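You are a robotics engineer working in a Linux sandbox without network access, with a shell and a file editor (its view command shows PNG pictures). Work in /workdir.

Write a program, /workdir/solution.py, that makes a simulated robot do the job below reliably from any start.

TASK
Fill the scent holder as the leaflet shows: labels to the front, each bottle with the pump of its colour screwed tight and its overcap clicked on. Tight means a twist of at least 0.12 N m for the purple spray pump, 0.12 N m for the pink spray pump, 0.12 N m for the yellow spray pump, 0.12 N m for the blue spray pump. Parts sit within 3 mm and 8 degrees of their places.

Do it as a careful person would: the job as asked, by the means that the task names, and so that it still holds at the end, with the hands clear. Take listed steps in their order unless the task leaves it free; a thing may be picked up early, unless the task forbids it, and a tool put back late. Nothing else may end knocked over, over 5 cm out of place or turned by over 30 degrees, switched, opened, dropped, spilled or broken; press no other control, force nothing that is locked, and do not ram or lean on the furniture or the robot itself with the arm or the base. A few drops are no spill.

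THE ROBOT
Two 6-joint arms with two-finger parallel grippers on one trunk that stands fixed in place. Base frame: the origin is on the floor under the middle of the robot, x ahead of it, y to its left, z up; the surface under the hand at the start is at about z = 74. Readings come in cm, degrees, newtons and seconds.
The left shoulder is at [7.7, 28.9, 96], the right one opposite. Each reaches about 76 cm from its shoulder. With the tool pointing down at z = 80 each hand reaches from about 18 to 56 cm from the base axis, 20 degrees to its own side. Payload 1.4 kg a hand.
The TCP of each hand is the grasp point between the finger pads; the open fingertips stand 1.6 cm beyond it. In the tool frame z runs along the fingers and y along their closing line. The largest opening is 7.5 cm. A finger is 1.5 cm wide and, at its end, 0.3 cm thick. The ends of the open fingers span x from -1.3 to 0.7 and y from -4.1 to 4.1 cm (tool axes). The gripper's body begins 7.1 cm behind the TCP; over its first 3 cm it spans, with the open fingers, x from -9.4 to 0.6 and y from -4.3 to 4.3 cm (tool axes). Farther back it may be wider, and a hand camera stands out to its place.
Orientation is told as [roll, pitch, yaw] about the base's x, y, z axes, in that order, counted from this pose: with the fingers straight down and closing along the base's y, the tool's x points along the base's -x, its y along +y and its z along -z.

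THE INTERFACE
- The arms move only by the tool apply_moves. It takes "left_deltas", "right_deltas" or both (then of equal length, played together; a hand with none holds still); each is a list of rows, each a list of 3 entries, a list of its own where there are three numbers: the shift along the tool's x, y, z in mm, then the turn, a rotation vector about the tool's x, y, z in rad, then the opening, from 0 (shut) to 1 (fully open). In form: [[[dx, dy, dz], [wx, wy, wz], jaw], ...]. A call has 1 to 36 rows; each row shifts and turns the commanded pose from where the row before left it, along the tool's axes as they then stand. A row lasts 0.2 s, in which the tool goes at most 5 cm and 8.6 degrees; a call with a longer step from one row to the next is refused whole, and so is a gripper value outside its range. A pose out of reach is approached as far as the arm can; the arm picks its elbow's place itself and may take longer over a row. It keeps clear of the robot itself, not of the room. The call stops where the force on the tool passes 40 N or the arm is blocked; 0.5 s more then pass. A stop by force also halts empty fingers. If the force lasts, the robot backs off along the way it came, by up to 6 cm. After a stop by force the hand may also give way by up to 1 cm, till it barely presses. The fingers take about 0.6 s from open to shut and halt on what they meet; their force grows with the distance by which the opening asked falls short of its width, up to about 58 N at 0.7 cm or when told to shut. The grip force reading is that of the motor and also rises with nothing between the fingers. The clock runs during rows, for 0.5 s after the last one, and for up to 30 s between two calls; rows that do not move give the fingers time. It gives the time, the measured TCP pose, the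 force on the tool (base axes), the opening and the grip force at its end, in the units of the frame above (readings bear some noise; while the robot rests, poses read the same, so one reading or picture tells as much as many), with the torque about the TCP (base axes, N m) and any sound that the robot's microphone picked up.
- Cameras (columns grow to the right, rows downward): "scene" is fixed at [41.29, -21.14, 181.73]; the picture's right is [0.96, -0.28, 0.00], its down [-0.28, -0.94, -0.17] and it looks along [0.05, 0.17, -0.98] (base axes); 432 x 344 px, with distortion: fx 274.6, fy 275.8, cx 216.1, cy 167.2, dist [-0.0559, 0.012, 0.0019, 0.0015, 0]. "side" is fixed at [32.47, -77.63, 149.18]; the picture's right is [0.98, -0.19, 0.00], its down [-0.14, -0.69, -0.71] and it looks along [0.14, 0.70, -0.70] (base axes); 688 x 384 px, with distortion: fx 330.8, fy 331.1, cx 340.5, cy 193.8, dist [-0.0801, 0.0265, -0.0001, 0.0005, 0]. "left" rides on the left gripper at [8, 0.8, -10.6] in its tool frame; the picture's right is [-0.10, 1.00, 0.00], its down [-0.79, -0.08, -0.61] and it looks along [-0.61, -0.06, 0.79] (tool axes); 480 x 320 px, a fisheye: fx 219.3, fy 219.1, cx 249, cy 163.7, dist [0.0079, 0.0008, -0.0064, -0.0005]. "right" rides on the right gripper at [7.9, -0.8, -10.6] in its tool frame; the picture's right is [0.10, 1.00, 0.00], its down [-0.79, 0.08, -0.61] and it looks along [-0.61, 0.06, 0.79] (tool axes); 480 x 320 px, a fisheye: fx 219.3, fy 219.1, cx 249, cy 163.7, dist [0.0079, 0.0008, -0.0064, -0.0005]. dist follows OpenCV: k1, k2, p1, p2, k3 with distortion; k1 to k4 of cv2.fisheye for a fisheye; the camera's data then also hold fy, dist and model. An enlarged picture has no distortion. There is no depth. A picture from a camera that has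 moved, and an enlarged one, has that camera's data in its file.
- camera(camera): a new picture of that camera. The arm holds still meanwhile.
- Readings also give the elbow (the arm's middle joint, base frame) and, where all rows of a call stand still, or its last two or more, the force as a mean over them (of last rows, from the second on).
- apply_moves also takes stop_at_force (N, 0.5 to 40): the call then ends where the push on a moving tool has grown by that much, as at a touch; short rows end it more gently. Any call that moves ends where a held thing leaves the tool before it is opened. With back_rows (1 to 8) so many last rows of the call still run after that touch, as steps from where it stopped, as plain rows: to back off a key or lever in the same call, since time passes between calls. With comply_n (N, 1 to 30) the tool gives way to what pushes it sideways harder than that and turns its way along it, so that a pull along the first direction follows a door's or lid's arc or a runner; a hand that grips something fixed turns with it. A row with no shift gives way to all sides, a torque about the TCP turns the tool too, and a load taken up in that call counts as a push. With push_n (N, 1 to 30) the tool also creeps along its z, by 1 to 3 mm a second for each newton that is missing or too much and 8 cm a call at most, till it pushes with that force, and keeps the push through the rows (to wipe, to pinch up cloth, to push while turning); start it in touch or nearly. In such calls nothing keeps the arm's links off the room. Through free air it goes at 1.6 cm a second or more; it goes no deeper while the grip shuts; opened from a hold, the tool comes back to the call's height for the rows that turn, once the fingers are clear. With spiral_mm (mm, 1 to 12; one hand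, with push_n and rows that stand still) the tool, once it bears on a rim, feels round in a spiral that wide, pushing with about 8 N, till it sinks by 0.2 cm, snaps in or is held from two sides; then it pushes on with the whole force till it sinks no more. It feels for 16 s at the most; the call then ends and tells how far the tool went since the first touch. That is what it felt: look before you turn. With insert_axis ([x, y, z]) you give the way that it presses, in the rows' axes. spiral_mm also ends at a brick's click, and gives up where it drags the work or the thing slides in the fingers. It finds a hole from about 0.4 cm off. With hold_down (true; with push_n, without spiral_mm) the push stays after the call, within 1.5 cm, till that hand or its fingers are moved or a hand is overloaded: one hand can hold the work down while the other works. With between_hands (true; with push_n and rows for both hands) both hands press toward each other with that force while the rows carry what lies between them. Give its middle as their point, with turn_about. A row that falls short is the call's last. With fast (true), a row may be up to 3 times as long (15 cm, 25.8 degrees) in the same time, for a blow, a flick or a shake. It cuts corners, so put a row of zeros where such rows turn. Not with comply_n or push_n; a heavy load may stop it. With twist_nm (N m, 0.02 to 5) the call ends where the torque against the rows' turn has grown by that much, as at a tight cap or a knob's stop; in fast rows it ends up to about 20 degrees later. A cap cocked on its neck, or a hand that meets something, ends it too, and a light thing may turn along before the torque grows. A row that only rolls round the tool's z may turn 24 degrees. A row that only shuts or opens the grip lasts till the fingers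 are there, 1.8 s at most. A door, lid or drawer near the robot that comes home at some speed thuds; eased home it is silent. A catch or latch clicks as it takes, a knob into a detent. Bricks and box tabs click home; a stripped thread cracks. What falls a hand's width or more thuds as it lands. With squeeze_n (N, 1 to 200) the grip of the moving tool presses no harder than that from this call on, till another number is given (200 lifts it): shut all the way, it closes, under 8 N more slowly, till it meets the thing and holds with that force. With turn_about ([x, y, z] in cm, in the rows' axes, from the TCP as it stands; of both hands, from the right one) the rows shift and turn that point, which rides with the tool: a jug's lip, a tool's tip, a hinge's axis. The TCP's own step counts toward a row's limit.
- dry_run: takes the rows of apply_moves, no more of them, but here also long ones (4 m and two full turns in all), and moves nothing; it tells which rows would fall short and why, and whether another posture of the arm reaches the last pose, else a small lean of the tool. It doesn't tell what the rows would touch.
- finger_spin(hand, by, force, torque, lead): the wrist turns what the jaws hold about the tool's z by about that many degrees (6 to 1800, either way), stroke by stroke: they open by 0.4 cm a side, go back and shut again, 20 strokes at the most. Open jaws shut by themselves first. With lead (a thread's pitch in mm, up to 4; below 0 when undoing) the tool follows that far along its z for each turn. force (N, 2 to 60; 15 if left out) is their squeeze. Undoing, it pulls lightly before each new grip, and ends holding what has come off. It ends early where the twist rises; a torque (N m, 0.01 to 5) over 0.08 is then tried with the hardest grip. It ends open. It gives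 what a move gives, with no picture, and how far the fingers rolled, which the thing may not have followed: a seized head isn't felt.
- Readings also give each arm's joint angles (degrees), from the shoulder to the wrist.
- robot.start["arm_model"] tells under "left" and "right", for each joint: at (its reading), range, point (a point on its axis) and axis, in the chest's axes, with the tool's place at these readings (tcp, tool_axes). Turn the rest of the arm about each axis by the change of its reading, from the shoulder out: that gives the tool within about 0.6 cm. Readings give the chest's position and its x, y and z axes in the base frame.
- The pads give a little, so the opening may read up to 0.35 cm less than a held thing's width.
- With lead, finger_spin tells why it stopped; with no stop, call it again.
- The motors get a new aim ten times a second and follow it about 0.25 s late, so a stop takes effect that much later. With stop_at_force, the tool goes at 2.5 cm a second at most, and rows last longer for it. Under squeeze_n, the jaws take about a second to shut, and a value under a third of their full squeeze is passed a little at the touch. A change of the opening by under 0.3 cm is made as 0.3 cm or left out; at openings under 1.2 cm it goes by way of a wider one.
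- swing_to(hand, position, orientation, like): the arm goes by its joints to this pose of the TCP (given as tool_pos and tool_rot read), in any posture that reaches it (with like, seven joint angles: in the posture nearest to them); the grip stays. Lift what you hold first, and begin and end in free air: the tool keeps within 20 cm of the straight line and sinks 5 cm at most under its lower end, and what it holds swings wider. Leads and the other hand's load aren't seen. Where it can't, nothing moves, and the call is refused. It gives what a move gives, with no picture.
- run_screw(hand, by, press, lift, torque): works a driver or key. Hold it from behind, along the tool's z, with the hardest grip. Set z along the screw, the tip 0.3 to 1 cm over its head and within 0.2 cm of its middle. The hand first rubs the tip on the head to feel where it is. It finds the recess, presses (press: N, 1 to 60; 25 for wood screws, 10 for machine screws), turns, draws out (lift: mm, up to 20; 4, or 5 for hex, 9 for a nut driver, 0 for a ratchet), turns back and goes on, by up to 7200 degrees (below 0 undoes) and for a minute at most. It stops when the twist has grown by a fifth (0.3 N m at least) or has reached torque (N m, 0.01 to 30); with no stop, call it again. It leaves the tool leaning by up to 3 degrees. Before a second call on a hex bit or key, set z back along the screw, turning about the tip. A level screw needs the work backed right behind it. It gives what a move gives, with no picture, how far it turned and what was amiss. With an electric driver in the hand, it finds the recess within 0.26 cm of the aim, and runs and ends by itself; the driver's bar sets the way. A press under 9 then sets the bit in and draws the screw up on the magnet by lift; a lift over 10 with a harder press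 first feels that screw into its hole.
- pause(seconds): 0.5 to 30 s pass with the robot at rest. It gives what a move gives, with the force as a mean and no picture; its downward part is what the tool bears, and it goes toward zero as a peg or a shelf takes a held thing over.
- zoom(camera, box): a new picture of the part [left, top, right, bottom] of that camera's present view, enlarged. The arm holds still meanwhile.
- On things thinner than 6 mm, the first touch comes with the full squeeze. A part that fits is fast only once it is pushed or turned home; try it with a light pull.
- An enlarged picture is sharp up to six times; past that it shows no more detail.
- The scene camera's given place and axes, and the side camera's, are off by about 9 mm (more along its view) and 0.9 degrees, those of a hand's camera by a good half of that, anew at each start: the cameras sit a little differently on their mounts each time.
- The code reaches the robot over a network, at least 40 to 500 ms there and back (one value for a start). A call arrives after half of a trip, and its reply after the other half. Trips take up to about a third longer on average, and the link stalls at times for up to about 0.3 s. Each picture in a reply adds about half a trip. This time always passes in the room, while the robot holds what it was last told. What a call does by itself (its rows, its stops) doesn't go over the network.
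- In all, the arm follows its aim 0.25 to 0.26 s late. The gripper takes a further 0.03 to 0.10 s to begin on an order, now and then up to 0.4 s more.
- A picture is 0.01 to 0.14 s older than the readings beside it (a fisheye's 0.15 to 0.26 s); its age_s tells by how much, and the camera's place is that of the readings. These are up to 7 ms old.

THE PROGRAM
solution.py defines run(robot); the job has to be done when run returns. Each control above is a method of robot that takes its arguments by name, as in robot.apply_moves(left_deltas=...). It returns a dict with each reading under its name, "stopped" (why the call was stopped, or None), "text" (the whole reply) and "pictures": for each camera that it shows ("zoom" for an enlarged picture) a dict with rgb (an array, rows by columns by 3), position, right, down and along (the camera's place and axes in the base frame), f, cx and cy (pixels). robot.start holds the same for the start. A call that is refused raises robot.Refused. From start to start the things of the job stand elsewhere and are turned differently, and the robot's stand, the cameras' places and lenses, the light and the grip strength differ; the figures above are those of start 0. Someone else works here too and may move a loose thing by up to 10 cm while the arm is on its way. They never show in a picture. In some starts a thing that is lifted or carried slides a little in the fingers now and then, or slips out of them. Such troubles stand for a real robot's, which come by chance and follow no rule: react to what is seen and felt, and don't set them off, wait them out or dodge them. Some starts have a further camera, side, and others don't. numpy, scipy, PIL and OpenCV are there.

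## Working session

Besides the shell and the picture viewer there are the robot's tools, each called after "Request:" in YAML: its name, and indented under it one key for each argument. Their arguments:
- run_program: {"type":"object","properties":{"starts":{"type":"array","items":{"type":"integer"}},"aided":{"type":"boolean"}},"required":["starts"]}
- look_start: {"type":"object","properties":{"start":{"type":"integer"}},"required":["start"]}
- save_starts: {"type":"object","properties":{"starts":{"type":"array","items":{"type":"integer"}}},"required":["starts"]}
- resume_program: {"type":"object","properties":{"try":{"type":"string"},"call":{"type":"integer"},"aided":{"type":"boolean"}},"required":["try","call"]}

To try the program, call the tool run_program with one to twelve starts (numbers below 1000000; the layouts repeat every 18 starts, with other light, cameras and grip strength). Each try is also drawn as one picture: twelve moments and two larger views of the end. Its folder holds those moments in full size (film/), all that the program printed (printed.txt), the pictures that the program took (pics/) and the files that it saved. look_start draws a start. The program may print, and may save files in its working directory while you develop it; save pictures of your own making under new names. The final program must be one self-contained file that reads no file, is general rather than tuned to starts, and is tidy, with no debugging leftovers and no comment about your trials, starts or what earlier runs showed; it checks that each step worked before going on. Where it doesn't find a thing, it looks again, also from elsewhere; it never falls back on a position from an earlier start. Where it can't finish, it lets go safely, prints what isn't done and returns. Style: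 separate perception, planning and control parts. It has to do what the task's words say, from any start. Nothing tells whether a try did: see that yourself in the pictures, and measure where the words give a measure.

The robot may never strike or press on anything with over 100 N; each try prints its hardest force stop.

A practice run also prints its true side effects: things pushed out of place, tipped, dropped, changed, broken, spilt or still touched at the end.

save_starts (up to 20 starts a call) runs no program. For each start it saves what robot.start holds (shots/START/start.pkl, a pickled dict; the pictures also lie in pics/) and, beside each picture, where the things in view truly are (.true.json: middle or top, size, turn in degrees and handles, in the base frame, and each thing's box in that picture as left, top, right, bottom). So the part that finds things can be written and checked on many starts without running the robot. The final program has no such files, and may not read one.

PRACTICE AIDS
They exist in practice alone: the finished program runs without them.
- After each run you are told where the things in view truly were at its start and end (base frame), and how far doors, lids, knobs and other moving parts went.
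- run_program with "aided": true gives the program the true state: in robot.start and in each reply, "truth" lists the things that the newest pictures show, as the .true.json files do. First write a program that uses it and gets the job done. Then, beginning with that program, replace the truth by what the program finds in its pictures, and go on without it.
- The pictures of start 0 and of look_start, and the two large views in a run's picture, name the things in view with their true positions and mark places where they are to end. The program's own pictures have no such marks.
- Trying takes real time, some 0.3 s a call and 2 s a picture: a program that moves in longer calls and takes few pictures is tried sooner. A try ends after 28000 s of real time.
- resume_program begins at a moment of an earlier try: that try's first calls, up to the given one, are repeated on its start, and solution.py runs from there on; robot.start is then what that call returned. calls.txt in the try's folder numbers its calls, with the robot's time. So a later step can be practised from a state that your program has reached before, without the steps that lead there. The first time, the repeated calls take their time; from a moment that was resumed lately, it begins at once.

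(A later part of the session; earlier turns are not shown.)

```bash
cd /workdir/dev && cat src/4_control.py
```

```text
# ======================================================================================
# Control
# ======================================================================================

class Arm:
    """Moves one arm. Each joint is aimed past its goal by as much as friction holds it back.

    A joint cannot creep: it sticks, then jumps. Steps below a degree are therefore made by
    a short pulse of its aim, of which it follows the share YIELD beyond a dead zone.
    """

    FRICTION = np.radians([0.45, 1.65, 1.1, 0.85, 0.85, 0.8])
    MOST_BIAS = np.radians([0.6, 1.5, 1.5, 1.1, 0.9, 0.9])
    STIFFNESS = np.array([80, 80, 80, 10, 10, 10])
    STILL, PLAY, LONGEST_TAP = np.radians([0.06, 0.2, 0.9])
    YIELD = 0.42
    ALL, SHOULDER, WRIST = np.array([[1] * 6, [0, 1, 0, 0, 0, 0], [0, 0, 0, 1, 1, 0]])
    SIDEWAYS = np.array([0.25, 0, 0, 1, 1, 1])
    TAPPED_TOGETHER = np.array([[0, 1, 0, 0, 0, 1], [0, 0, 1, 0, 1, 0], [1, 0, 0, 1, 0, 0]])

    def __init__(self, robot, hand, model):
        self.robot, self.hand, self.model, self.chain = robot, hand, model, model.chain
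        self.sounds = []
        self.note(robot.start)
        self.aim, self.drive, self.aim_known = self.q.copy(), self.q.copy(), False
        self.bias, self.band, self.dead = np.zeros(6), self.FRICTION.copy(), 1.55 * self.FRICTION
        self.sense = np.zeros(6)
        self.jaw = FULL_OPENING

    def note(self, reading):
        """Takes over a reply; the tool's place refines the coarser joint readings."""
        self.reading = reading
        q = np.radians(np.array(reading[self.hand + "_joint angles"])[Chain.MOVING])
        place = self.chain.forward(q)[0][0, :3, 3]
        slopes = self.chain.jacobian(q, place)[:3]
        miss = np.array(reading[self.hand + "_tool_pos"]) - place
        self.q = q + slopes.T @ np.linalg.solve(slopes @ slopes.T + 400 * np.eye(3), miss)
        self.width = reading[self.hand + "_gripper_width"]
        self.force = np.array(reading[self.hand + "_wrist_force"])
        self.torque = np.array(reading[self.hand + "_ft_torque"])
        if reading.get("heard"):
            self.sounds.append(str(reading["heard"]))

    @property
    def tool(self):
        return self.model.tool(self.q)

    @property
    def camera(self):
        return self.tool @ self.model.mount

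    @property
    def fingers(self):
        return Body(finger_shape(round(self.width, 1)), self.tool)

    @property
    def twist(self):
        """The torque against a clockwise turn about the vertical, as the last joint feels it."""
        along = read_pose(self.reading, self.hand)[:3, 2]
        return self.torque @ along / along[2]

    def heard(self, *words):
        return any(word in sound for sound in self.sounds for word in words)

    def swing(self, q):
        """Goes to these joint angles by an absolute command, so the aim is known again."""
        T = self.chain.forward(q)[0][0]
        angles = Rotation.from_matrix(T[:3, :3] @ TOOL_DOWN).as_euler("xyz", degrees=True)
        self.note(ask(self.robot, "swing_to", hand=self.hand, position=T[:3, 3].tolist(),
                      orientation=angles.tolist(), like=np.insert(np.degrees(q), 2, 0).tolist()))
        self.aim, self.aim_known = q.copy(), True
        self.bias[:], self.sense[:] = 0, 0

    def send(self, aims, **options):
        """Plays joint aims as rows of tool steps."""
        low, high = self.chain.limits
        aims = np.clip(aims, low + 0.01, high - 0.01)
        poses = self.chain.forward(np.vstack([self.aim, aims]))[0]
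        rows, last = [], poses[0]
        for target in poses[1:]:
            step = to_twist(inverse(last) @ target)
            parts = int(max(np.linalg.norm(step[:3]) / 4.8, np.linalg.norm(step[3:]) / 0.145)) + 1
            spin = Rotation.from_rotvec(-np.outer(np.arange(parts), step[3:] / parts))
            rows += [[move.tolist(), (step[3:] / parts).tolist(), self.jaw / FULL_OPENING]
                     for move in spin.apply(10 * step[:3] / parts)]
            last = target
        for first in range(0, len(rows), 36):
            options[self.hand + "_deltas"] = rows[first:first + 36]
            self.note(ask(self.robot, "apply_moves", **options))
            if self.reading["stopped"]:
                self.aim, self.aim_known = self.q + self.bias, False
                raise Setback(f"the {self.hand} arm was stopped: {self.reading['stopped']}")
        self.aim = aims[-1]

    def set_jaw(self, opening, squeeze=None):
        self.jaw = opening
        options = {} if squeeze is None else {"squeeze_n": squeeze}
        self.send([self.aim] * (2 if squeeze is None else 4), **options)

    def follow_joints(self, goals):
        """Drives the joints through these angles; at the end they ease off, lest they creep."""
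        goals = np.array(goals)
        for k in range(len(goals) - 2, -1, -1):
            goals[k] = np.clip(goals[k + 1], goals[k] - self.PLAY, goals[k] + self.PLAY)
        aims, q, slack = [], self.q, self.aim - self.q
        for goal in goals:
            moving = abs(goal - q) > self.STILL
            sense = np.sign(goal - q)
            slack = np.where(moving, self.bias + sense * self.band, slack)
            self.sense = np.where(moving, sense, self.sense)
            q = np.where(moving, goal, q)
            aims.append(q + slack)
        self.drive = aims[-1]
        eased = q + self.bias + np.clip(slack - self.bias, -0.4 * self.band, 0.4 * self.band)
        self.send(aims + [self.drive] * 3 + [eased])

    def follow(self, poses):
        goals = self.model.joints(poses)
        if np.isnan(goals).any():
            raise Setback(f"a pose is out of the {self.hand} arm's reach")
        self.follow_joints(goals)

    def rebias(self, change, before, driven):
        """Changes the aims at rest; a joint that crept unbidden was aimed off to that side."""
        crept = (self.q - before) * np.logical_not(driven)
        crept = (crept + 0.3 * self.FRICTION * np.sign(crept)) * (abs(crept) > 2.5 * self.STILL)
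        self.bias = np.clip(self.bias + change - crept, -self.MOST_BIAS, self.MOST_BIAS)

    def learn(self, before, old_sense, driven=True):
        """Joints that have just moved freely show where their friction lets go."""
        moved = (self.q - before) * self.sense > self.STILL
        excess = (self.drive - self.q - self.bias) * self.sense - self.band
        excess = np.where(driven & (moved | (excess > 0)), excess, 0)
        excess = np.clip(excess, -0.6 * self.FRICTION, self.FRICTION)
        widen = np.clip(self.band + excess / 2 * (old_sense == -self.sense),
                        0.5 * self.FRICTION, 1.5 * self.FRICTION) - self.band
        self.band += widen
        self.rebias((excess - widen) * self.sense, before, driven)

    def move(self, goal, step=1.5, leg=10.0):
        """Goes straight to a pose through free air; each leg makes up for the one before."""
        for target in line(self.tool, goal, leg):
            before, old_sense = self.q, self.sense
            self.follow(line(self.tool, target, step))
            self.learn(before, old_sense)

    def tap(self, step):
        """Makes a small step of the joints by pulses, and learns their dead zones from it."""
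        before, rest, sense = self.q, self.q + self.bias, np.sign(step)
        pulses = (sense * self.dead + step / self.YIELD) * self.TAPPED_TOGETHER
        self.send([rest, *(aim for pulse in pulses if pulse.any() for aim in (rest + pulse, rest)),
                   rest + step])
        lack = (step - self.q + before) * sense / self.YIELD
        lack = np.where(abs(self.q - before) < self.STILL, np.maximum(lack, 0.3 * self.FRICTION), lack)
        lack = 0.35 * np.clip(lack, -self.FRICTION, self.FRICTION) * abs(sense)
        self.rebias(lack * sense, before, sense)
        self.dead = np.clip(self.dead + lack, self.FRICTION, 2.4 * self.FRICTION)
        self.sense = self.sense * (sense == 0)

    def miss(self, goal, point):
        """What the tool lacks to the goal: the shift of a point in its frame, and the turn."""
        tool = self.tool
        return np.r_[apply(goal, point) - apply(tool, point),
                     Rotation.from_matrix(goal[:3, :3] @ tool[:3, :3].T).as_rotvec()]

    def height(self, goal, point):
        """How far the point still stands above its goal."""
        return -self.miss(goal, point)[2]

    def slopes(self, point):
        return self.chain.jacobian(self.q, apply(self.tool, point))

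    def joint_step(self, miss, slopes, least, joints=ALL):
        """The step that makes up for a miss, without the joints that would hardly move."""
        for _ in range(3):
            usable = slopes * joints
            step = joints * np.linalg.solve(usable.T @ usable + 2 * np.eye(6), usable.T @ miss)
            joints = joints * (abs(step) > least)
        return step * (joints > 0)

    def correct(self, weights, miss, point, joints=ALL):
        """One step against a weighted miss. Tells whether any joint was worth moving."""
        slopes = weights @ self.slopes(point)
        step = self.joint_step(weights @ miss, slopes, 0.02 / (np.linalg.norm(slopes, axis=0) + 1e-6),
                               joints)
        if abs(step).max() > self.LONGEST_TAP:
            before, old_sense = self.q, self.sense
            step *= abs(step) > 0.25 * self.FRICTION
            self.follow_joints([self.q + step])
            self.learn(before, old_sense, step != 0)
        elif step.any():
            self.tap(step)
        return step.any()

    def settle(self, goal, point=(0, 0, PAD), within=0.1, tries=6, height=1.0):
        """Corrects until the point is within reach of its goal. Returns what is left."""
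        weights = np.diag([1, 1, height, 7, 7, 7])
        for attempt in range(tries + 1):
            miss = self.miss(goal, point)
            left = np.linalg.norm((weights @ miss).reshape(2, 3), axis=1).max()
            if left < within or attempt == tries or not self.correct(weights, miss, point):
                return left

    def line_up(self, goal, point, radius=0.0, within=0.04, tries=8):
        """Brings the point, sideways, onto the arc on which the shoulder lowers it to its goal.

        The yaw counts by as much as it shifts a corner at this radius.
        """
        for attempt in range(tries + 1):
            if self.height(goal, point) < 0.2:
                self.hoist(shift(z=0.3) @ goal, point)
            miss, slopes = self.miss(goal, point), self.slopes(point)
            weights = np.diag([1, 1, 0, 0, 0, radius])
            weights[:2, 2] = -slopes[:2, 1] / slopes[2, 1]
            left = np.linalg.norm(weights @ miss)
            if (left < within or attempt == tries
                    or not self.correct(weights, miss, point, self.SIDEWAYS)):
                return left

    def plunge(self, goal, point, lag=1.1, sense=1):
        """Lowers the point by the shoulder alone until it catches. Returns the height left.

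        It has caught when it trails its aim by `lag` more than it did on setting off.
        """
        rest, slope = self.q + self.bias, -self.slopes(point)[2, 1]
        left = asked = start = sense * self.height(goal, point)
        trailing = None
        while left > 0.05 and left - asked < lag + (1.0 if trailing is None else trailing):
            asked = min(asked, left) - 0.35
            self.send([rest + sense * self.SHOULDER * ((start - asked) / slope + self.band)] * 4)
            left = sense * self.height(goal, point)
            if trailing is None and start - left > 0.15:
                trailing = np.clip(left - asked, -0.2, 1.0)
        return left

    def hoist(self, goal, point):
        self.plunge(goal, point, 2.0, -1)
        self.send([self.q + self.bias])

    def sink(self, goal, point, step=0.45, lag=1.0):
        """Goes straight down in short steps until it catches. Returns the height left."""
        weights = np.diag([1, 1, 1, 7, 7, 7])
        height = asked = start = self.height(goal, point)
        while height > 0.1 and height - asked < lag + 0.8 * (start - height < 0.2):
            asked = min(asked, height) - step
            self.follow_joints([self.q + self.joint_step(
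                weights @ self.miss(shift(z=asked) @ goal, point), weights @ self.slopes(point),
                0.15 * self.FRICTION)])
            height = self.height(goal, point)
        return height

    def press(self, point, forces, done, give=0.9):
        """Presses down at a point of the tool, ever harder, until `done` says so."""
        rest, start = self.q + self.bias + self.SHOULDER * self.band, self.tool
        slopes = self.slopes(point)
        per_newton = -slopes[2] / 100 / self.STIFFNESS
        for force in forces:
            self.send([rest + force * per_newton] * 4)
            miss = self.miss(start, point)
            if done() or np.linalg.norm(miss[:2]) > give or miss[2] > 1.5 * give:
                break
            rest += 1.2 * self.joint_step(miss[:2], slopes[:2], 0, self.WRIST)
        self.send([self.q + self.bias + share * force * per_newton for share in (0.7, 0.4, 0.2, 0)])
```

```bash
cd /workdir/dev && sed -n '1,340p' src/5_job.py
```

```text
# ======================================================================================
# The job
# ======================================================================================

def outline_box(thing, margin):
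    """The corners of a box round the thing."""
    points = apply(thing.pose, np.vstack([solid.points for solid in thing.shape]))
    return corners(*zip(points.min(0) - margin, points.max(0) + margin))


class Job:
    # Offsets, along and across the camera's view, at which a fit is tried.
    SEARCH = np.array([(0, 0), (0.13, 0), (-0.13, 0), (0, 0), (0.26, 0), (-0.26, 0), (0.06, 0.1),
                       (0.06, -0.1), (-0.12, 0.1), (-0.12, -0.1), (0.38, 0), (-0.38, 0)])
    TURNING_SQUEEZE, HARDEST_SQUEEZE, TIGHT, MOST_TURNS = 31, 43, 0.17, 4
    ATTEMPTS = 14

    def __init__(self, robot):
        self.calibration = Calibration(robot.start)
        self.cameras = Cameras(robot, self.calibration)
        self.scene = Scene()
        self.planner = Planner(self.scene, self.calibration.models)
        self.arms = {hand: Arm(robot, hand, self.calibration.models[hand]) for hand in HANDS}
        self.busy = self.arms["left"]
        self.parked = set()
        self.held = self.grip = self.in_hand = None
        self.mishaps = 0

    # ---- moving about

    def travel(self, arm, goal):
        """Takes the hand through free air, with the other arm out of the way."""
        for other in self.arms.values():
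            if other is not arm:
                self.park(other)
        self.parked.discard(arm.hand)
        self.go(arm, goal)

    def spheres(self, arm):
        load = [load_spheres(self.held.kind, self.in_hand)] if self.held else []
        return np.vstack([hand_spheres(round(arm.width, 1)), *load])

    def go(self, arm, goal):
        self.busy = arm
        if not arm.aim_known:
            arm.swing(arm.q)
        before = arm.q
        arm.follow(self.planner.route(arm.hand, arm.tool, goal, self.spheres(arm), [self.held]))
        arm.learn(before, arm.sense)

    def park(self, arm):
        if arm.hand not in self.parked:
            self.go(arm, PARKED[arm.hand])
            self.parked.add(arm.hand)

    def withdraw(self, arm):
        """Rises straight up until hand and load are clear of all things."""
        for _ in range(7):
            above = shift(z=2) @ arm.tool
            room = gaps(arm.tool[None], self.spheres(arm), self.scene.bodies(self.held)).min()
            if room > 2 or np.isinf(self.planner.strain(arm.hand, above, 1)[0]):
                break
            arm.move(above, 1.0)

    # ---- looking

    def look(self, arm, points):
        """A close-up of these points, and the fingers as they stand in it."""
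        picture = self.cameras.close_up(arm.hand, arm.camera, points)
        return picture, Body(arm.fingers.shape, arm.model.tool(picture.joints))

    def view(self, points, **options):
        """Takes the nearer hand's camera to where it sees these points well."""
        arm = self.arms["left" if points[:, 1].mean() > 0 else "right"]
        self.travel(arm, self.planner.viewpoint(arm.hand, points, **options))
        return arm

    def sweep(self, upset=False):
        """Searches picture after picture for what is missing, and pauses after each."""
        for name in self.calibration.given:
            for arm in self.arms.values():
                self.park(arm)
            picture = self.cameras.overview(name)
            if upset and name == "scene":
                self.scene.review(picture, self.scene.loose(), upset=True)
            self.scene.survey(picture, upset=upset)
            yield
        for y, x in itertools.product((38, 13, -13, -38), (38, 58)):
            arm = self.view(corners((x - 6, x + 6), (y - 8, y + 8), [TABLE + 2]), lean=15, range_=38)
            self.scene.survey(self.cameras.overview(arm.hand), [arm.fingers], upset)
            yield

    def look_around(self, arm, thing, goal):
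        """Makes sure that nothing has been moved into the way down to this tool pose."""
        near = [other for other in self.scene.loose()
                if other is not self.held and np.linalg.norm(other.middle - goal[:3, 3]) < 24]
        self.scene.review(self.cameras.overview(arm.hand), near, [arm.fingers])
        room = gaps(goal[None], self.spheres(arm), self.scene.bodies(thing), floor=0).min()
        if room < -0.4:
            raise Setback(f"something is in the way of the {thing}")

    def sight_holder(self, name, picture, others):
        holder = self.scene.holder
        near = around(holder.pose, 4.5, range(-9, 10, 3))
        shape = holder_shape(tuple(self.scene.order or ()))
        found = search(picture, shape, near, (2, 2, 1.5, 3, 3, 4), others)
        if found.score > 0.3:
            found = fit(picture, Body(shape, found.pose), (2, 2, 2, 4, 4, 4), others, 0.4)
        if found.score < 0.65:
            raise Setback("the holder does not show well")
        self.calibration.add(name, picture, found)
        return found.pose

    def sight_fingers(self, arm):
        for opening in (4.5, FULL_OPENING):
            arm.set_jaw(opening)
            arm.send([arm.aim] * 2)
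            shape = finger_shape(round(arm.width, 2), 3)
            picture, fingers = self.look(arm, apply(arm.tool, corners((-2, 2), (-5, 5), (-1, 2))))
            tries = [fit(picture, Body(shape, fingers.pose @ shift(x, y)), [0.6] * 6, (), 0.6,
                         fingers.pose) for x in (-0.5, 0, 0.5) for y in (-0.5, 0, 0.5)]
            found = max(tries, key=lambda result: result.score)
            if found.score > 0.3:
                self.calibration.add(arm.hand, picture, found, of_holder=False)

    def update_calibration(self):
        """Solves anew; what the scene camera found moves with that camera."""
        old = self.calibration.camera("scene")
        self.calibration.solve()
        new = self.calibration.camera("scene")
        for thing in self.scene.things:
            if thing.pose is not None:
                line_of_sight = new[:3, :3] @ apply(inverse(old), thing.middle)
                seen = new[:3, 3] + line_of_sight * (thing.middle[2] - new[2, 3]) / line_of_sight[2]
                thing.pose = shift(*seen - thing.middle) @ thing.pose
        self.scene.holder.pose = self.calibration.holder

    def calibrate(self):
        """Looks at the holder from many postures to learn where the hands truly are."""
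        scene, holder = self.scene, self.scene.holder
        self.calibration.holder = standing(*holder.pose[:2, 3], yaw_of(holder.pose))
        picture = self.cameras.close_up("scene", self.calibration.camera("scene"),
                                        outline_box(holder, 3))
        with suppress(*TROUBLE):
            self.sight_holder("scene", picture, scene.bodies(holder))
        plates = np.zeros((len(POCKETS), len(COLOURS)))
        for arm, side in zip(self.arms.values(), (1, -1)):
            views = [(0, 15, 36, 0), (40, 10, 32, 4), (30, 45, 30, -5), (0, 50, 34, 0),
                     (-35, 35, 28, 5), (-30, 0, 27, 0), (5, 25, 24, -4)]
            for k, (aside, lean, range_, y) in enumerate(views):
                target = apply(holder.pose, corners((-3, 3), side * y + np.arange(-8, 9, 4), [2]))
                with suppress(*TROUBLE):
                    self.travel(arm, self.planner.viewpoint(arm.hand, target, side * aside, lean,
                                                            range_, [holder]))
                    picture, fingers = self.look(arm, outline_box(holder, 3 if k < 2 else 1))
                    others = [*scene.bodies(holder), fingers]
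                    plates += read_plates(picture, self.sight_holder(arm.hand, picture, others),
                                          others)
                order = [COLOURS[best] for best in plates.argmax(1)]
                if len(set(order)) == len(order) and plates.max(1).min() > 0.5:
                    scene.order = order
                if k == 0:
                    self.sight_fingers(arm)
                if k in (0, 2, len(views) - 1):
                    self.update_calibration()
        if scene.order is None:
            raise Setback("the holder's name plates cannot be read")

    def locate(self, arm, thing, leeway=2.0):
        """Finds a loose thing near where it is thought to be, from where the hand is now."""
        picture, fingers = self.look(arm, outline_box(thing, 0.7 * leeway + 0.3))
        in_stand = thing.kind == "pump" and not is_lying(thing.pose)
        others = [*self.scene.bodies(thing, self.scene.stand if in_stand else None), fingers]
        spread = Scene.NEAR_BY if lean_of(thing.pose) < 5 else Scene.ASKEW
        turned = leeway > 1 and (thing.kind == "bottle" or is_lying(thing.pose))
        poses = around(thing.pose, leeway, range(-45, 45, 9) if turned else [0])
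        found = search(picture, thing.shape, poses, spread, others)
        if found.score < 0.8:
            start = thing.pose if found.pose is None else found.pose
            better = track(picture, Body(thing.shape, start), spread, others)
            found = better if better.score > max(found.score, 0.75) else found
        if found.score < 0.5:
            raise Setback(f"the {thing} is not where it was")
        thing.pose = found.pose
        if thing.kind == "bottle":
            thing.note_label(picture, others)
        elif is_lying(thing.pose):
            thing.pose = levelled(thing.pose)

    def inspect(self, thing):
        """Looks at a loose thing from near by; a bottle from more sides till its label shows."""
        for aside in (0, 45, -45):
            arm = self.view(outline_box(thing, -0.7), aside=aside, but=[thing])
            height, upright = thing.pose[2, 3], lean_of(thing.pose) < 5
            self.locate(arm, thing)
            if upright:
                thing.pose = standing(*thing.pose[:2, 3], yaw_of(thing.pose), height)
            if thing.kind != "bottle" or thing.label_known or is_lying(thing.pose):
                break

    def spot(self, thing, point):
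        """Looks for a lost thing round a point, however it may rest there."""
        goal = self.scene.goal(thing)
        at_goal = np.linalg.norm((point - goal[:3, 3])[:2]) < 5
        box = point + corners((-4, 4), (-4, 4), (-1, 3))
        thing.pose, thing.label_odds = None, np.zeros(4)
        arm = self.view(box, lean=35 if at_goal else 15, range_=28)
        picture, fingers = self.look(arm, point + corners((-7, 7), (-7, 7), (-2, 4)))
        steps = np.arange(-4.5, 4.6, 0.4)
        sets = self.scene.possible_poses(thing, True, point[0] + steps, point[1] + steps)
        if at_goal:
            sets.insert(0, around(goal, 1.5, heights=(0, 0.7, 1.4)))
        found = self.scene.seek(picture, thing, sets, [fingers], rummage, Scene.NEAR_BY)
        if found.score < 0.55:
            return False
        thing.pose = found.pose
        off = inverse(goal) @ found.pose
        if np.linalg.norm(off[:2, 3]) < 1.2 and lean_of(off) < 6:
            if thing.kind == "bottle":
                thing.placed = bool(off[2, 3] < 0.8)
            else:
                height = self.sight_stack(arm, thing.colour, thing)[1]
                thing.placed = bool(height < self.scene.seat_height(thing) + ENGAGED[thing.kind])
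        return True

    def find(self, thing):
        """Looks for a lost thing: on the table, in its place, and where it was last."""
        leads = [apply(self.scene.goal(thing), (0, 0, 2))]
        if thing.pose is not None:
            leads.append(np.r_[thing.middle[:2], TABLE + 3])
        thing.pose, thing.placed = None, False
        for _ in self.sweep(upset=True):
            if thing.pose is not None:
                leads.insert(0, thing.middle)
            while leads:
                if self.spot(thing, leads.pop(0)):
                    return
        raise Setback(f"the {thing} cannot be found")

    def sight_stack(self, arm, colour, top=None):
        """The pose of a seated bottle as seen from here, and the height of its topmost part."""
        bottle, pump, cap = parts = self.scene.parts(colour)
        picture, fingers = self.look(arm, apply(bottle.pose, corners((-2.6, 2.6), (-2.6, 2.6), (2, 13.5))))
        mounted = parts[:parts.index(top or bottle) + 1]
        heights = [apply(inverse(bottle.pose), part.pose[:3, 3])[2] for part in mounted]
        others = [*self.scene.bodies(*mounted), fingers]

        def stack(count):
            return sum((raised(part.shape, height)
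                        for part, height in zip(mounted[:count], heights)), ())

        found = track(picture, Body(stack(3), bottle.pose), (0.5, 0.5, 0.4, 0.6, 0.6, 3), others,
                      bottle.pose)
        if top is not None and not top.done:
            heights[-1], score = height_on_axis(
                picture, top.shape, found.pose, self.scene.seat_height(top) + np.arange(0, 1.5, 0.28),
                [*others, Body(stack(-1), found.pose)])
            if score < 0.55:
                raise Setback(f"the {top} is not in its place")
            top.pose = bottle.pose @ shift(z=heights[-1])
            found = fit(picture, Body(stack(3), found.pose), (0.5, 0.5, 0.4, 0.4, 0.4, 3), others, 0.2)
        if found.score < 0.45:
            raise Setback(f"the {bottle} is not in its pocket")
        return found.pose, heights[-1]

    def sight_axis(self, arm, colour, top, height):
        """An upright pose on the bottle's axis, this high above its foot."""
        return shift(*apply(self.sight_stack(arm, colour, top)[0], (0, 0, height)))

    def check_hold(self, arm):
        """Measures how the held thing sits in the fingers."""
        thing = self.held
        thing.pose = arm.tool @ self.in_hand
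        if arm.width < 0.6:
            raise Setback(f"the {thing} has slipped out of the fingers")
        shape = pump_shape(thing.colour, tube=True) if thing.kind == "pump" else thing.shape
        if thing.kind == "bottle":
            ratio = (arm.width + 0.03) / HOLDS["bottle"].width
            shape = squeezed(shape, self.in_hand[1, :3], ratio if 0.9 < ratio < 1 else 1)
        for leeway in (1, 4):
            picture, fingers = self.look(arm, outline_box(Body(shape, thing.pose), leeway - 0.5))
            found = fit_held(picture, Body(shape, fingers.pose @ self.grip), fingers.pose,
                             [fingers, *self.scene.bodies(thing)], leeway)
            if found.score > 0.6:
                break
        if found.score < 0.45:
            raise Setback(f"the {thing} does not sit in the fingers as it should")
        self.in_hand, thing.pose = inverse(fingers.pose) @ found.pose, found.pose
        change = to_twist(inverse(self.grip) @ self.in_hand)
        if np.linalg.norm(change[:3]) > 0.3 or np.linalg.norm(change[3:5]) > 0.05:
            self.grip = self.in_hand

    # ---- handling

    def pick(self, arm, thing, grasp):
        hold = HOLDS[thing.kind]
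        arm.jaw = hold.opening
        self.travel(arm, shift(z=hold.rise) @ thing.pose @ grasp)
        self.locate(arm, thing, 1.5)
        self.look_around(arm, thing, thing.pose @ grasp)
        arm.move(shift(z=0.45 * hold.rise) @ thing.pose @ grasp)
        self.locate(arm, thing, 1.0)
        arm.settle(shift(z=0.45 * hold.rise) @ thing.pose @ grasp, within=0.25, height=0.3)
        arm.move(shift(z=0.4) @ thing.pose @ grasp, 1.0)
        arm.settle(thing.pose @ grasp, within=0.15)
        self.locate(arm, thing, 0.6)
        arm.settle(thing.pose @ grasp, within=0.15)
        arm.set_jaw(0, hold.squeeze)
        if abs(arm.width - hold.width + 0.15) > 0.45:
            raise Setback(f"the fingers miss the {thing}")
        off = to_twist(inverse(arm.tool) @ thing.pose @ grasp)
        self.in_hand = self.grip = from_twist(off * [1, 0, 1, 0, 1, 0]) @ inverse(grasp)
        self.held, self.mishaps = thing, 0
        arm.move(shift(z=hold.lift) @ arm.tool, 0.5, 2.2)
        self.check_hold(arm)

    def release(self, arm):
        thing, hold = self.held, HOLDS[self.held.kind]
        thing.pose = arm.tool @ self.in_hand
        self.held = None
        arm.set_jaw(hold.opening)
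        arm.move(shift(z=hold.rise) @ arm.tool, 1.0, 3.6)

    def holding(self, T, height=0.0):
        """The tool pose that has the held thing this far above the pose T."""
        return shift(z=height) @ T @ inverse(self.in_hand)

    def set_down(self, arm, spot):
        """Puts the held thing on the table."""
        thing = self.held
        if thing.kind != "bottle":
            spot = self.planner.best_yaw(arm.hand, thing, spot, self.in_hand)
        self.travel(arm, self.holding(spot, 5))
        self.check_hold(arm)
        self.look_around(arm, thing, self.holding(spot))
        middle = apply(self.in_hand, thing.shape[0].middle)
        arm.move(self.holding(spot, 1.6))
        arm.settle(self.holding(spot, 1.3), middle, 0.2, height=0.5)
```

```bash
cd /workdir/dev && sed -n '340,660p' src/5_job.py; cat dbg.py; cat lib.py
```

```text
        arm.settle(self.holding(spot, 1.3), middle, 0.2, height=0.5)
        arm.sink(self.holding(spot, -1), middle, lag=0.7)
        place = apply(arm.tool, middle) - apply(spot, thing.shape[0].middle)
        self.release(arm)
        thing.pose = shift(*place[:2]) @ spot

    def put_away(self, arm):
        """Lowers whatever is held to the table by feel, and lets go."""
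        tool = self.planner.drop_off(arm.hand, self.held, np.clip(180 - lean_of(arm.tool), 10, 35))
        self.travel(arm, shift(z=10) @ tool)
        arm.sink(tool, FINGERTIP)
        self.release(arm)

    def feed(self, arm, sight, depth, point=(0, 0, 0), radius=0.0, ahead=0.0, within=0.04,
             onward=0.0):
        """Lowers the held thing past an edge; where it catches, it is lifted and tried again.

        `sight` measures the pose at which the thing is level with that edge. With `onward`,
        the thing must then go down freely to that depth.
        """
        along = arm.camera[:2, 2] / np.linalg.norm(arm.camera[:2, 2])
        offsets = (self.SEARCH * within / 0.04 + [ahead, 0]) @ [along, along[::-1] * [-1, 1]]
        gate = sight()
        for offset in offsets:
            lead = apply(self.in_hand, point)
            if arm.height(self.holding(gate), lead) < 0.25:
                arm.hoist(self.holding(gate, 0.35), lead)
            arm.settle(shift(*offset) @ self.holding(gate, 0.5), lead, 0.22, 4, 0.6)
            gate = sight()
            lead = apply(self.in_hand, point)
            if arm.height(self.holding(gate), lead) > -0.3:
                arm.line_up(shift(*offset) @ self.holding(gate), lead, radius, within)
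            if arm.plunge(self.holding(gate, -depth), lead) < depth - 0.38:
                if not onward or arm.sink(shift(*offset) @ self.holding(gate, -onward), lead) < 0.5:
                    return offset
                arm.move(shift(z=0.8 - arm.height(self.holding(gate), lead)) @ arm.tool, 1.0)
        raise Setback(f"the {self.held} does not go in")

    # ---- bottles

    def sight_pocket(self, arm, thing):
        """The bottle's goal as the hand's camera sees the holder from here."""
        self.check_hold(arm)
        holder, goal = self.scene.holder, self.scene.goal(thing)
        picture, fingers = self.look(arm, apply(goal, corners((-9, 9), (-4, 4), (0, 3))))
        found = track(picture, Body(holder_shape(tuple(self.scene.order)), holder.pose),
                      (0.6, 0.6, 0.5, 0.7, 0.7, 1.5), [*self.scene.bodies(holder), fingers],
                      shift(*goal[:3, 3]))
        if found.score < 0.4:
            raise Setback("the holder is not where it was")
        return found.pose @ inverse(holder.pose) @ goal

    def seat(self, arm, bottle):
        """Lowers the held bottle into its pocket."""
        goal, rim = self.scene.goal(bottle), HOLDER_HEIGHT - POCKET_FLOOR
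        self.travel(arm, self.holding(goal, rim + 4))
        self.check_hold(arm)
        arm.move(self.holding(goal, rim + 1.3))
        goal = self.sight_pocket(arm, bottle)
        arm.settle(self.holding(goal, rim + 0.6), self.in_hand[:3, 3], 0.12, height=0.4)
        self.feed(arm, lambda: self.sight_pocket(arm, bottle) @ shift(z=rim - BOTTLE_BEVEL), 0.6,
                  radius=3.0)
        arm.sink(self.holding(goal, -0.1), self.in_hand[:3, 3], lag=0.8)
        self.release(arm)
        bottle.placed = True

    def check_seat(self, bottle):
        """Makes sure that the bottle stands on the floor of its pocket, its label to the front."""
        goal = bottle.pose = self.scene.goal(bottle)
        bottle.label_odds = np.array([2.0, 0, 0, 0])
        arm, box = self.busy, outline_box(bottle, -0.7)
        self.travel(arm, self.planner.viewpoint(
            arm.hand, box, -self.planner.bearing(arm.hand, goal[:3, 3]), 35, but=[bottle, self.scene.holder]))
        self.locate(arm, bottle, 1.0)
        off = inverse(goal) @ bottle.pose
        if np.linalg.norm(off[:3, 3]) > 1.2:
            raise Setback(f"the {bottle} does not stand right in its pocket")
        bottle.placed = bottle.done = bool(abs(yaw_of(off)) < 8)
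        if bottle.done:
            bottle.pose, bottle.label_odds = goal, np.array([8.0, 0, 0, 0])

    # ---- pumps

    def insert(self, arm, pump):
        """Threads the pump's tube into the bottle and sets its collar on the thread."""
        bottle = self.scene.bottles[pump.colour]
        mouth = bottle.pose @ shift(z=BOTTLE_HEIGHT)
        mouth = self.planner.best_yaw(arm.hand, pump, mouth, self.in_hand)

        def sight(height=0.0):
            self.check_hold(arm)
            return (self.sight_axis(arm, pump.colour, None, BOTTLE_HEIGHT + height)
                    @ pose(mouth[:3, :3]))

        self.travel(arm, self.holding(mouth, TUBE_LENGTH + 2))
        self.feed(arm, lambda: sight(TUBE_LENGTH), 0.7, (0, 0, -TUBE_LENGTH), within=0.11, onward=3.2)
        try:
            arm.sink(self.holding(sight(), 1.3), self.in_hand[:3, 3], step=0.6, lag=1.3)
            self.feed(arm, sight, BOTTLE_HEIGHT - THREAD_START + 0.2, ahead=0.1)
        finally:
            self.release(arm)
        pump.pose, pump.placed = bottle.pose @ shift(z=THREAD_START), True

    def screw(self, pump):
        """Turns the collar stroke by stroke until it is down and the twist has clearly risen."""
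        stroke = self.planner.stroke(pump)
        arm, hold = self.arms[stroke.hand], HOLDS["pump"]
        headings = np.linspace(stroke.first - 8, stroke.last, (stroke.first - stroke.last) // 25 + 2)
        feet = np.array([self.scene.bottles[pump.colour].pose[:3, 3]] * 2)
        height = pump.pose[2, 3] - feet[0, 2]

        def sight(end):
            """Notes where the bottle is seen from one end of the stroke."""
            nonlocal height
            seen, height = self.sight_stack(arm, pump.colour, pump)
            feet[end] = apply(seen, (0, 0, height)) - height * UP
            if height > PUMP_SEAT + ENGAGED["pump"]:
                raise Setback(f"the {pump} is not on the thread")

        def at(heading, rise=0.0):
            share = (headings[0] - heading) / (headings[0] - headings[-1])
            return (shift(*feet[0] + share * (feet[1] - feet[0]) + (height + rise) * UP)
                    @ grasp_pose("pump", heading, stroke.lean))

        def swivel(first, last, step, rise=0.0):
            between = np.linspace(first, last, int(abs(last - first) / step) + 2)
            arm.follow(np.array([at(heading, rise) for heading in between[1:]]))

        arm.jaw = hold.opening
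        self.travel(arm, at(stroke.first, hold.rise))
        sight(slice(None))
        arm.move(at(stroke.first, 2.5))
        arm.settle(at(stroke.first, 2.5), within=0.25, height=0.3)
        arm.move(at(stroke.first), 1.0)
        swivel(stroke.first, headings[0], 4)
        free, squeeze, turned, stalls = [arm.twist], self.TURNING_SQUEEZE, 0, 0
        while turned < self.MOST_TURNS * 360:
            sight(0 if turned else slice(None))
            arm.settle(at(headings[0]), within=0.13)
            arm.set_jaw(0, squeeze)
            if abs(arm.width - hold.width + 0.15) > 0.45:
                raise Setback(f"the fingers miss the {pump}")
            twists, before = [], height
            for first, last in zip(headings, headings[1:]):
                swivel(first, last, 4, -0.1)
                twists.append(arm.twist)
                turned += first - last
                tight = len(twists) > 1 and min(twists[-2:]) - np.median(free) > self.TIGHT
                if tight:
                    break
            arm.set_jaw(hold.opening - 0.4)
            sight([] if tight else 1)
            stalls = stalls + 1 if tight else 0
            if tight and (height < PUMP_SEAT + 0.2 or stalls > 1 and turned > 700):
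                arm.move(at(last, hold.rise), 1.0, 2.6)
                pump.pose, pump.done = self.scene.goal(pump), True
                return
            if height > PUMP_SEAT + 0.15:
                free += twists
            elif before < PUMP_SEAT + 0.08:
                squeeze = min(squeeze + 6, self.HARDEST_SQUEEZE)
            start = arm.q
            swivel(last, headings[0], 7)
            arm.learn(start, arm.sense)
        raise Setback(f"the {pump} does not get tight")

    # ---- overcaps

    def cover(self, arm, cap):
        """Slips the cap over the pump's head and ferrule."""
        pump, head = self.scene.pumps[cap.colour], PUMP_HEIGHT - COLLAR_HEIGHT
        goal = self.planner.best_yaw(arm.hand, cap, self.scene.goal(cap), self.in_hand)

        def sight(height):
            self.check_hold(arm)
            return self.sight_axis(arm, cap.colour, pump, CAP_SEAT + height) @ pose(goal[:3, :3])

        self.travel(arm, self.holding(goal, head + 2.5))
        self.feed(arm, lambda: sight(head), 0.7, within=0.08)
        try:
            self.feed(arm, lambda: sight(FERRULE_HEIGHT), FERRULE_HEIGHT)
        finally:
            self.release(arm)
        cap.pose, cap.placed = self.scene.goal(cap), True

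    def click(self, cap):
        """Presses on the cap with the shut fingers until it snaps home."""
        def snapped():
            return any(arm.heard("snap", "click") for arm in self.arms.values())

        def sight():
            seen, height = self.sight_stack(arm, cap.colour, cap)
            if height > CAP_SEAT + ENGAGED["cap"]:
                raise Setback(f"the {cap} sits too high on its pump")
            return apply(seen, (0, 0, height + CAP_HEIGHT))

        hand, tool = self.planner.pressing(cap, apply(cap.pose, (0, 0, CAP_HEIGHT)), self.busy.hand)
        arm = self.arms[hand]
        arm.jaw = HOLDS["cap"].opening
        self.travel(arm, shift(z=3) @ tool)
        tool = shift(*sight() - apply(tool, FINGERTIP)) @ tool
        if not snapped():
            arm.set_jaw(0, 10)
            arm.move(shift(z=1.0) @ tool, 1.0)
            arm.settle(shift(z=0.6) @ tool, FINGERTIP, 0.22)
            arm.line_up(tool, FINGERTIP, within=0.1)
            arm.plunge(shift(z=-1) @ tool, FINGERTIP, lag=0.7)
            arm.press(FINGERTIP, range(5, 36, 3), snapped)
            arm.move(shift(z=3) @ arm.tool, 1.0)
            arm.set_jaw(HOLDS["cap"].opening)
            sight()
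        cap.pose, cap.done = self.scene.goal(cap), snapped()

    # ---- the whole

    def prepare(self):
        """Finds all things and learns the arms' errors."""
        for hand, arm in self.arms.items():
            arm.swing(arm.model.joints(PARKED[hand])[0])
            self.parked.add(hand)
        for _ in self.sweep():
            if not self.scene.missing():
                break
        if self.scene.holder.pose is None:
            raise Setback("the holder cannot be found")
        self.calibrate()

    def carry(self, thing, put_in_place):
        """Takes a thing to its place, or to the table if it needs another grip."""
        if not self.held:
            self.inspect(thing)
        direct = (thing.kind != "bottle" or thing.label_known) and not (self.held and self.mishaps > 1)
        plan = self.planner.transfer(thing, direct, self.held and (self.busy.hand, self.in_hand))
        arm = self.arms[plan.hand]
        if not self.held:
            self.pick(arm, thing, plan.grasp)
        if plan.final:
            put_in_place(arm, thing)
        else:
            self.set_down(arm, plan.goal)

    def free_hand(self, opening):
        """Gets the busy hand clear. What it still holds, it keeps."""
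        arm = self.busy
        if self.held and arm.width < 0.6:
            self.held = None
        if not self.held and arm.width > 0.6 and arm.jaw == 0:
            arm.set_jaw(max(opening, min(arm.width + 1, FULL_OPENING)))
        self.withdraw(arm)

    def recover(self, thing):
        """Finds out how things stand after a setback."""
        self.busy.send([self.busy.aim] * 4)
        self.free_hand(HOLDS[thing.kind].opening)
        self.mishaps += 1
        if self.held and self.mishaps < 4:
            self.check_hold(self.busy)
            return
        if self.held:
            self.put_away(self.busy)
        self.find(thing)

    def install(self, thing):
        """Puts a thing in its place and makes it fast, with as many new starts as it takes."""
        put_in_place, make_fast = {"bottle": (self.seat, self.check_seat),
                                   "pump": (self.insert, self.screw),
                                   "cap": (self.cover, self.click)}[thing.kind]
        upset = thing.pose is None
        for _ in range(self.ATTEMPTS):
            try:
                if upset:
                    self.recover(thing)
                if not thing.placed:
                    for arm in self.arms.values():
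                        arm.sounds.clear()
                    self.carry(thing, put_in_place)
                if thing.placed:
                    make_fast(thing)
                if thing.done:
                    return
                upset = False
            except TROUBLE as trouble:
                thing.trouble, upset = str(trouble), True
        self.let_go()

    def let_go(self):
        """Puts down what is held, and takes both hands away."""
        with suppress(*TROUBLE):
            self.free_hand(0)
            if self.held:
                self.put_away(self.busy)
        for arm in self.arms.values():
            with suppress(*TROUBLE):
                self.park(arm)

    def work(self):
        self.prepare()
        for step in range(3):
            for colour in self.scene.order:
                parts = self.scene.parts(colour)
                if not self.held and all(part.done for part in parts[:step]):
                    self.install(parts[step])


def run(robot):
    job = Job(robot)
    try:
        job.work()
    except TROUBLE as trouble:
        print(f"Stopped: {trouble}.")
    job.let_go()
    undone = [part for colour in COLOURS for part in job.scene.parts(colour) if not part.done]
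    for part in undone:
        print(f"Not done: the {part}" + (f" ({part.trouble})." if part.trouble else "."))
    if not undone:
        print("The holder is filled.")
import pickle, io, time, os, base64, zlib, traceback
LOGF=open('log.txt','w',buffering=1); NC=[0]; NP=[0]; RAW=[]; CLK=[0]; T0=time.time()
def say(*a):
    LOGF.write('[%d %.0fs] '%(NC[0],CLK[0])+' '.join(np.array2string(x,precision=2,suppress_small=True,max_line_width=200) if isinstance(x,np.ndarray) else ('%.2f'%x if isinstance(x,float) else str(x)) for x in a)+'\n')
def pz(T): return 'xyz %s yaw %.1f lean %.1f'%(T[:3,3].round(2),yaw_of(T),lean_of(T))
def tz(T): return 'xyz %s head %.0f lean %.0f'%(T[:3,3].round(1),np.degrees(np.arctan2(-T[0,1],T[1,1])),180-lean_of(T))
class Spy:
    def __init__(s,r): s.r=r; s.start=r.start; s.Refused=r.Refused; s.last=None
    def __getattr__(s,n):
        f=getattr(s.r,n)
        def g(**k):
            r=f(**k); NC[0]+=1; CLK[0]=r.get('clock',CLK[0]); s.last=r
            if r.get('stopped'): say('STOP',r['stopped'])
            for l in r['text'].split('\n'):
                if any(w in l.lower() for w in ('sound','click','thud','crack','heard','short','slid','left the')): say('TEXT',l[:300])
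            RAW.append((NC[0],n,k,{a:b for a,b in r.items() if a!='pictures'}))
            return r
        return g
def shot(picture,bodies=(),others=(),tag=''):
    im=np.clip(picture.rgb[...,::-1]*230,0,255).astype(np.uint8).copy()
    for b in bodies:
        for e in visible_edges(picture,b,[o for o in others if o is not b]):
            off,q=find_edge(picture,e,3)
            for x,f,s in zip(e.pixels,off,q):
                ok=s>.3 and abs(f)<1.8
                cv2.circle(im,tuple(int(round(v)) for v in x),1,(0,255,0) if ok else (0,0,255),-1)
    if picture.joints is not None: im=im[::-1,::-1].copy()
    cv2.putText(im,'%d %s'%(NC[0],tag),(3,14),0,0.5,(0,255,255),1); NP[0]+=1
    cv2.imwrite('o%04d_%03d.jpg'%(NC[0],NP[0]),im)
DEPTH=[0]
def _wrap_fit(f,name):
    def g(picture,*a,**k):
        DEPTH[0]+=1
        try: r=f(picture,*a,**k)
        finally: DEPTH[0]-=1
        if DEPTH[0]==0:
            keep_case(name,picture,a,k,r)
            shape=a[0].shape if name=='fit' else a[0]; others=a[2 if name=='fit' else 3] if len(a)>(2 if name=='fit' else 3) else k.get('others',())
            if shape[0].paint!='dark' and picture.rgb.shape[0]<700:
                shot(picture,[Body(shape,r.pose)] if r.pose is not None else [],others,'%s %s %.2f'%(name,shape[0].paint,r.score))
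            if shape[0].paint!='dark': say('   ',name,shape[0].paint,float(r.score),pz(r.pose) if r.pose is not None else None)
        return r
    return g
fit=_wrap_fit(fit,'fit'); track=_wrap_fit(track,'fit'); search=_wrap_fit(search,'search')
_ha=height_on_axis
def height_on_axis(picture,shape,base,heights,others):
    DEPTH[0]+=1; r=_ha(picture,shape,base,heights,others); DEPTH[0]-=1; say('    axis fit ',float(r[0]),float(r[1])); shot(picture,[Body(shape,base@shift(z=r[0]))],others,'axis %.2f %.2f'%r); return r
_settle=Arm.settle
def _s(self,goal,*a,**k):
    n=NC[0]; p=a[0] if a else k.get('point',(0,0,PAD)); m=self.miss(goal,p); r=_settle(self,goal,*a,**k); say('    settle',m[:3],'->',self.miss(goal,p)[:3],float(r),'in',NC[0]-n); return r
Arm.settle=_s
_lu=Arm.line_up; PL=[0]
def _l(self,goal,p,*a,**k):
    n=NC[0]; m=self.miss(goal,p); r=_lu(self,goal,p,*a,**k); PL[0]+=1; say('    line_up',m[:3],'->',self.miss(goal,p)[:3],float(r),'in',NC[0]-n); return r
Arm.line_up=_l
def _mk(name):
    f=getattr(Arm,name)
    def g(self,goal,p,*a,**k):
        n=NC[0]; r=f(self,goal,p,*a,**k); say('   ','hoist' if len(a)>1 and a[1]==-1 else name,float(r),self.miss(goal,p)[:3],self.force,'in',NC[0]-n); return r
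    setattr(Arm,name,g)
_mk('plunge'); _mk('sink')
_tw=Arm.twist.fget
Arm.twist=property(lambda self:(say('    twist %.3f head %.0f'%(_tw(self),heading_of(self.tool)),self.force),_tw(self))[1])
_sc=Job.sight_stack
Job.sight_stack=lambda self,arm,*p:(lambda r:(say('  stack',float(r[1]),pz(r[0])),r)[1])(_sc(self,arm,*p))
_fd=Job.feed
def _f(self,arm,sight,depth,*a,**k):
    n=PL[0]; r=_fd(self,arm,sight,depth,*a,**k)
    say('FED',self.held,float(depth),'tries',PL[0]-n,r); return r
Job.feed=_f
_st=Planner.stroke
Planner.stroke=lambda self,*a:(lambda r:(say(r),r)[1])(_st(self,*a))
_pr=Arm.press
def _p(self,point,forces,done,*a):
    s=self.tool; return _pr(self,point,forces,lambda:(say('    press',self.force,self.miss(s,point)[:3],self.sounds),done())[1],*a)
Arm.press=_p
STATES=[]
_send=Arm.send
def _sd(self,aims,**k):
    r=_send(self,aims,**k); STATES.append((NC[0],self.hand,self.q,self.aim.copy(),self.aim_known,self.force,np.array(self.reading[self.hand+'_ft_torque']),self.chain.jacobian(self.q,self.chain.forward(self.q)[0][0,:3,3]))); return r
Arm.send=_sd
def _trace(cls,names):
    for n in names:
        def mk(f,n):
            def g(self,*a,**k):
                say(n,*[tz(x) if isinstance(x,np.ndarray) and x.shape==(4,4) else getattr(x,'hand',x) for x in a if not isinstance(x,(list,Picture))]); return f(self,*a,**k)
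            return g
        if hasattr(cls,n): setattr(cls,n,mk(getattr(cls,n),n))
_trace(Job,'calibrate inspect pick release go seat check_seat set_down put_away insert screw cover click recover find spot withdraw let_go'.split())
_si=Setback.__init__
def _sb(self,*a):
    _si(self,*a); say('SETBACK',*a,[f.name for f in traceback.extract_stack()[:-1] if len(f.name)>3 and f.name not in ('main','<module>')][-4:])
Setback.__init__=_sb
_fh=fit_held
def fit_held(picture,body,tool,others,leeway):
    DEPTH[0]+=1
    try: r=_fh(picture,body,tool,others,leeway)
    finally: DEPTH[0]-=1
    keep_case('held',picture,(body,tool,others,leeway),{},r); shot(picture,[Body(body.shape,r.pose)],others,'held %.2f'%r.score)
    d=to_twist(inverse(inverse(tool)@body.pose)@inverse(tool)@r.pose)
    say('    held',leeway,float(r.score),d[:3],np.degrees(d[3:]),pz(r.pose)); return r
_tf=Planner.transfer
def _t(self,thing,*a):
    r=_tf(self,thing,*a); say('PLAN',thing,pz(thing.pose),r.hand,tz(thing.pose@r.grasp),'final' if r.final else pz(r.goal)); return r
Planner.transfer=_t
_rv=Scene.review
def _r(self,picture,things,*a,**k):
    old=[t.pose for t in things]; DEPTH[0]+=1
    try: _rv(self,picture,things,*a,**k)
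    finally: DEPTH[0]-=1
    for t,o in zip(things,old):
        if t.pose is not o: say('MOVED',t,pz(o),'->',pz(t.pose)); shot(picture,[Body(t.shape,t.pose)],(),'moved')
Scene.review=_r
_sv=Scene.survey
def _v(self,picture,*a,**k):
    m=self.missing(); _sv(self,picture,*a,**k); say('SURVEY',[str(t) for t in m if t.pose is not None],'missing',[str(t) for t in self.missing()])
Scene.survey=_v
_in=Job.install
def _i(self,thing):
    say('INSTALL',thing); _in(self,thing); say('DONE' if thing.done else 'FAILED',thing,thing.trouble); checkpoint(self,thing.colour+thing.kind)
Job.install=_i
_rc=Job.recover
def _rr(self,thing):
    say('TROUBLE',thing,thing.trouble); checkpoint(self,'rec'); return _rc(self,thing)
Job.recover=_rr
_pp=Job.prepare
def _ppp(self):
    _pp(self)
    for t in self.scene.things: say(t,pz(t.pose) if t.pose is not None else None)
    checkpoint(self,'cal')
Job.prepare=_ppp
class _P(pickle.Pickler):
    def persistent_id(s,o):
        if isinstance(o,Spy): return 'robot'
        if isinstance(o,type) and globals().get(o.__name__) is o and o.__module__==Job.__module__: return o.__name__
CASES=[]; NZ=[0]
_zoom=Cameras.zoom
def _z(self,name,low,high):
    p=_zoom(self,name,low,high); p.src=(NZ[0],name,self.gains[name]); NZ[0]+=1; return p
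Cameras.zoom=_z
def _key(b): return b
def keep_case(name,picture,a,k,r):
    if hasattr(picture,'src'):
        b=io.BytesIO(); _P(b).dump(dict(n=NC[0],name=name,src=picture.src,focal=picture.focal,centre=picture.centre,camera=picture.camera,joints=picture.joints,a=a,k=k,r=r)); CASES.append(zlib.compress(b.getvalue()))
def checkpoint(job,tag):
    b=io.BytesIO(); job.cameras.lenses={n:{**{k:v for k,v in d.items()},'rgb':np.zeros(d['rgb'].shape,np.uint8)} for n,d in job.cameras.lenses.items()}
    _P(b).dump(job); open('ck_%04d_%s.b64'%(NC[0],tag),'w').write(base64.b64encode(zlib.compress(b.getvalue())).decode()); say('CHECKPOINT',tag)
def restore(robot,text,n):
    class U(pickle.Unpickler):
        def persistent_load(s,p): return robot if p=='robot' else globals()[p]
    NC[0]=n; return U(io.BytesIO(zlib.decompress(base64.b64decode(text)))).load()
def guarded(main):
    def run(robot):
        try: main(Spy(robot))
        except Exception as e: say('EXC',[(f.name,f.lineno) for f in traceback.extract_tb(e.__traceback__) if len(f.name)>3],repr(e)); print(repr(e)[:150])
        say('END real %.0f s'%(time.time()-T0)); pickle.dump(RAW,open('raw.pkl','wb')); pickle.dump(STATES,open('states.pkl','wb')); pickle.dump((NZ[0],CASES),open('cases.pkl','wb'))
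    return run
import glob,sys,types
def load(upto=9):
    m=types.ModuleType('sol'); sys.modules['sol']=m
    src=''.join(open(f).read() for f in sorted(glob.glob('/workdir/dev/src/[1-%d]_*.py'%upto)))
    open('/workdir/dev/_all.py','w').write(src)
    exec(compile(src,'/workdir/dev/_all.py','exec'),m.__dict__); return m
def overlay(S,pic,bodies,others=(),flip=False,scale=1):
    import cv2,numpy as np
    im=np.clip(pic.rgb[...,::-1]*255,0,255).astype(np.uint8).copy()
    for b in bodies:
        for e in S.visible_edges(pic,b,[o for o in others if o is not b]):
            off,q=S.find_edge(pic,e,3)
            for x,f,s in zip(e.pixels,off,q):
                ok=s>.3 and abs(f)<1.8
                cv2.circle(im,tuple(int(round(v)) for v in x),0 if ok else 1,(0,255,0) if ok else (0,0,255),-1)
    return im[::-1,::-1] if flip else im

def unpickle(S,data):
    import pickle,io,zlib
    class U(pickle.Unpickler):
        def persistent_load(s,p): return None if p=='robot' else getattr(S,p)
    return U(io.BytesIO(zlib.decompress(data))).load()
def cases(S,run):
    import pickle,cv2
    d=glob.glob('/workdir/runs/'+run+'*')[0]; nz,C=pickle.load(open(d+'/cases.pkl','rb'))
    Z=sorted(glob.glob(d+'/pics/*_zoom.png'),key=lambda f:int(f.split('/')[-1].split('_')[0]))[-nz:]
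    for c in C:
        c=unpickle(S,c); c['pic']=lambda c=c:S.Picture(cv2.imread(Z[c['src'][0]])[...,::-1]*c['src'][2],c['focal'],c['centre'],c['camera'],c['joints'])
        c['shape']=c['a'][0].shape if c['name']=='fit' else c['a'][0]; yield c
def job_of(S,run,tag):
    import base64
    return unpickle(S,base64.b64decode(open(sorted(glob.glob('/workdir/runs/%s*/ck_*%s*.b64'%(run,tag)))[0]).read()))
def picture_of(S,job,f,hand='right'):
    import json,cv2
    d=json.load(open(f[:-3]+'json')); m=job.calibration.models[hand]
    q=m.chain.inverse(S.camera_pose(d)@S.inverse(m.given_mount))[0]
    return S.Picture(cv2.imread(f)[...,::-1]*job.cameras.gains[hand],d['f'],(d['cx'],d['cy']),job.calibration.camera(hand,q),q)
```

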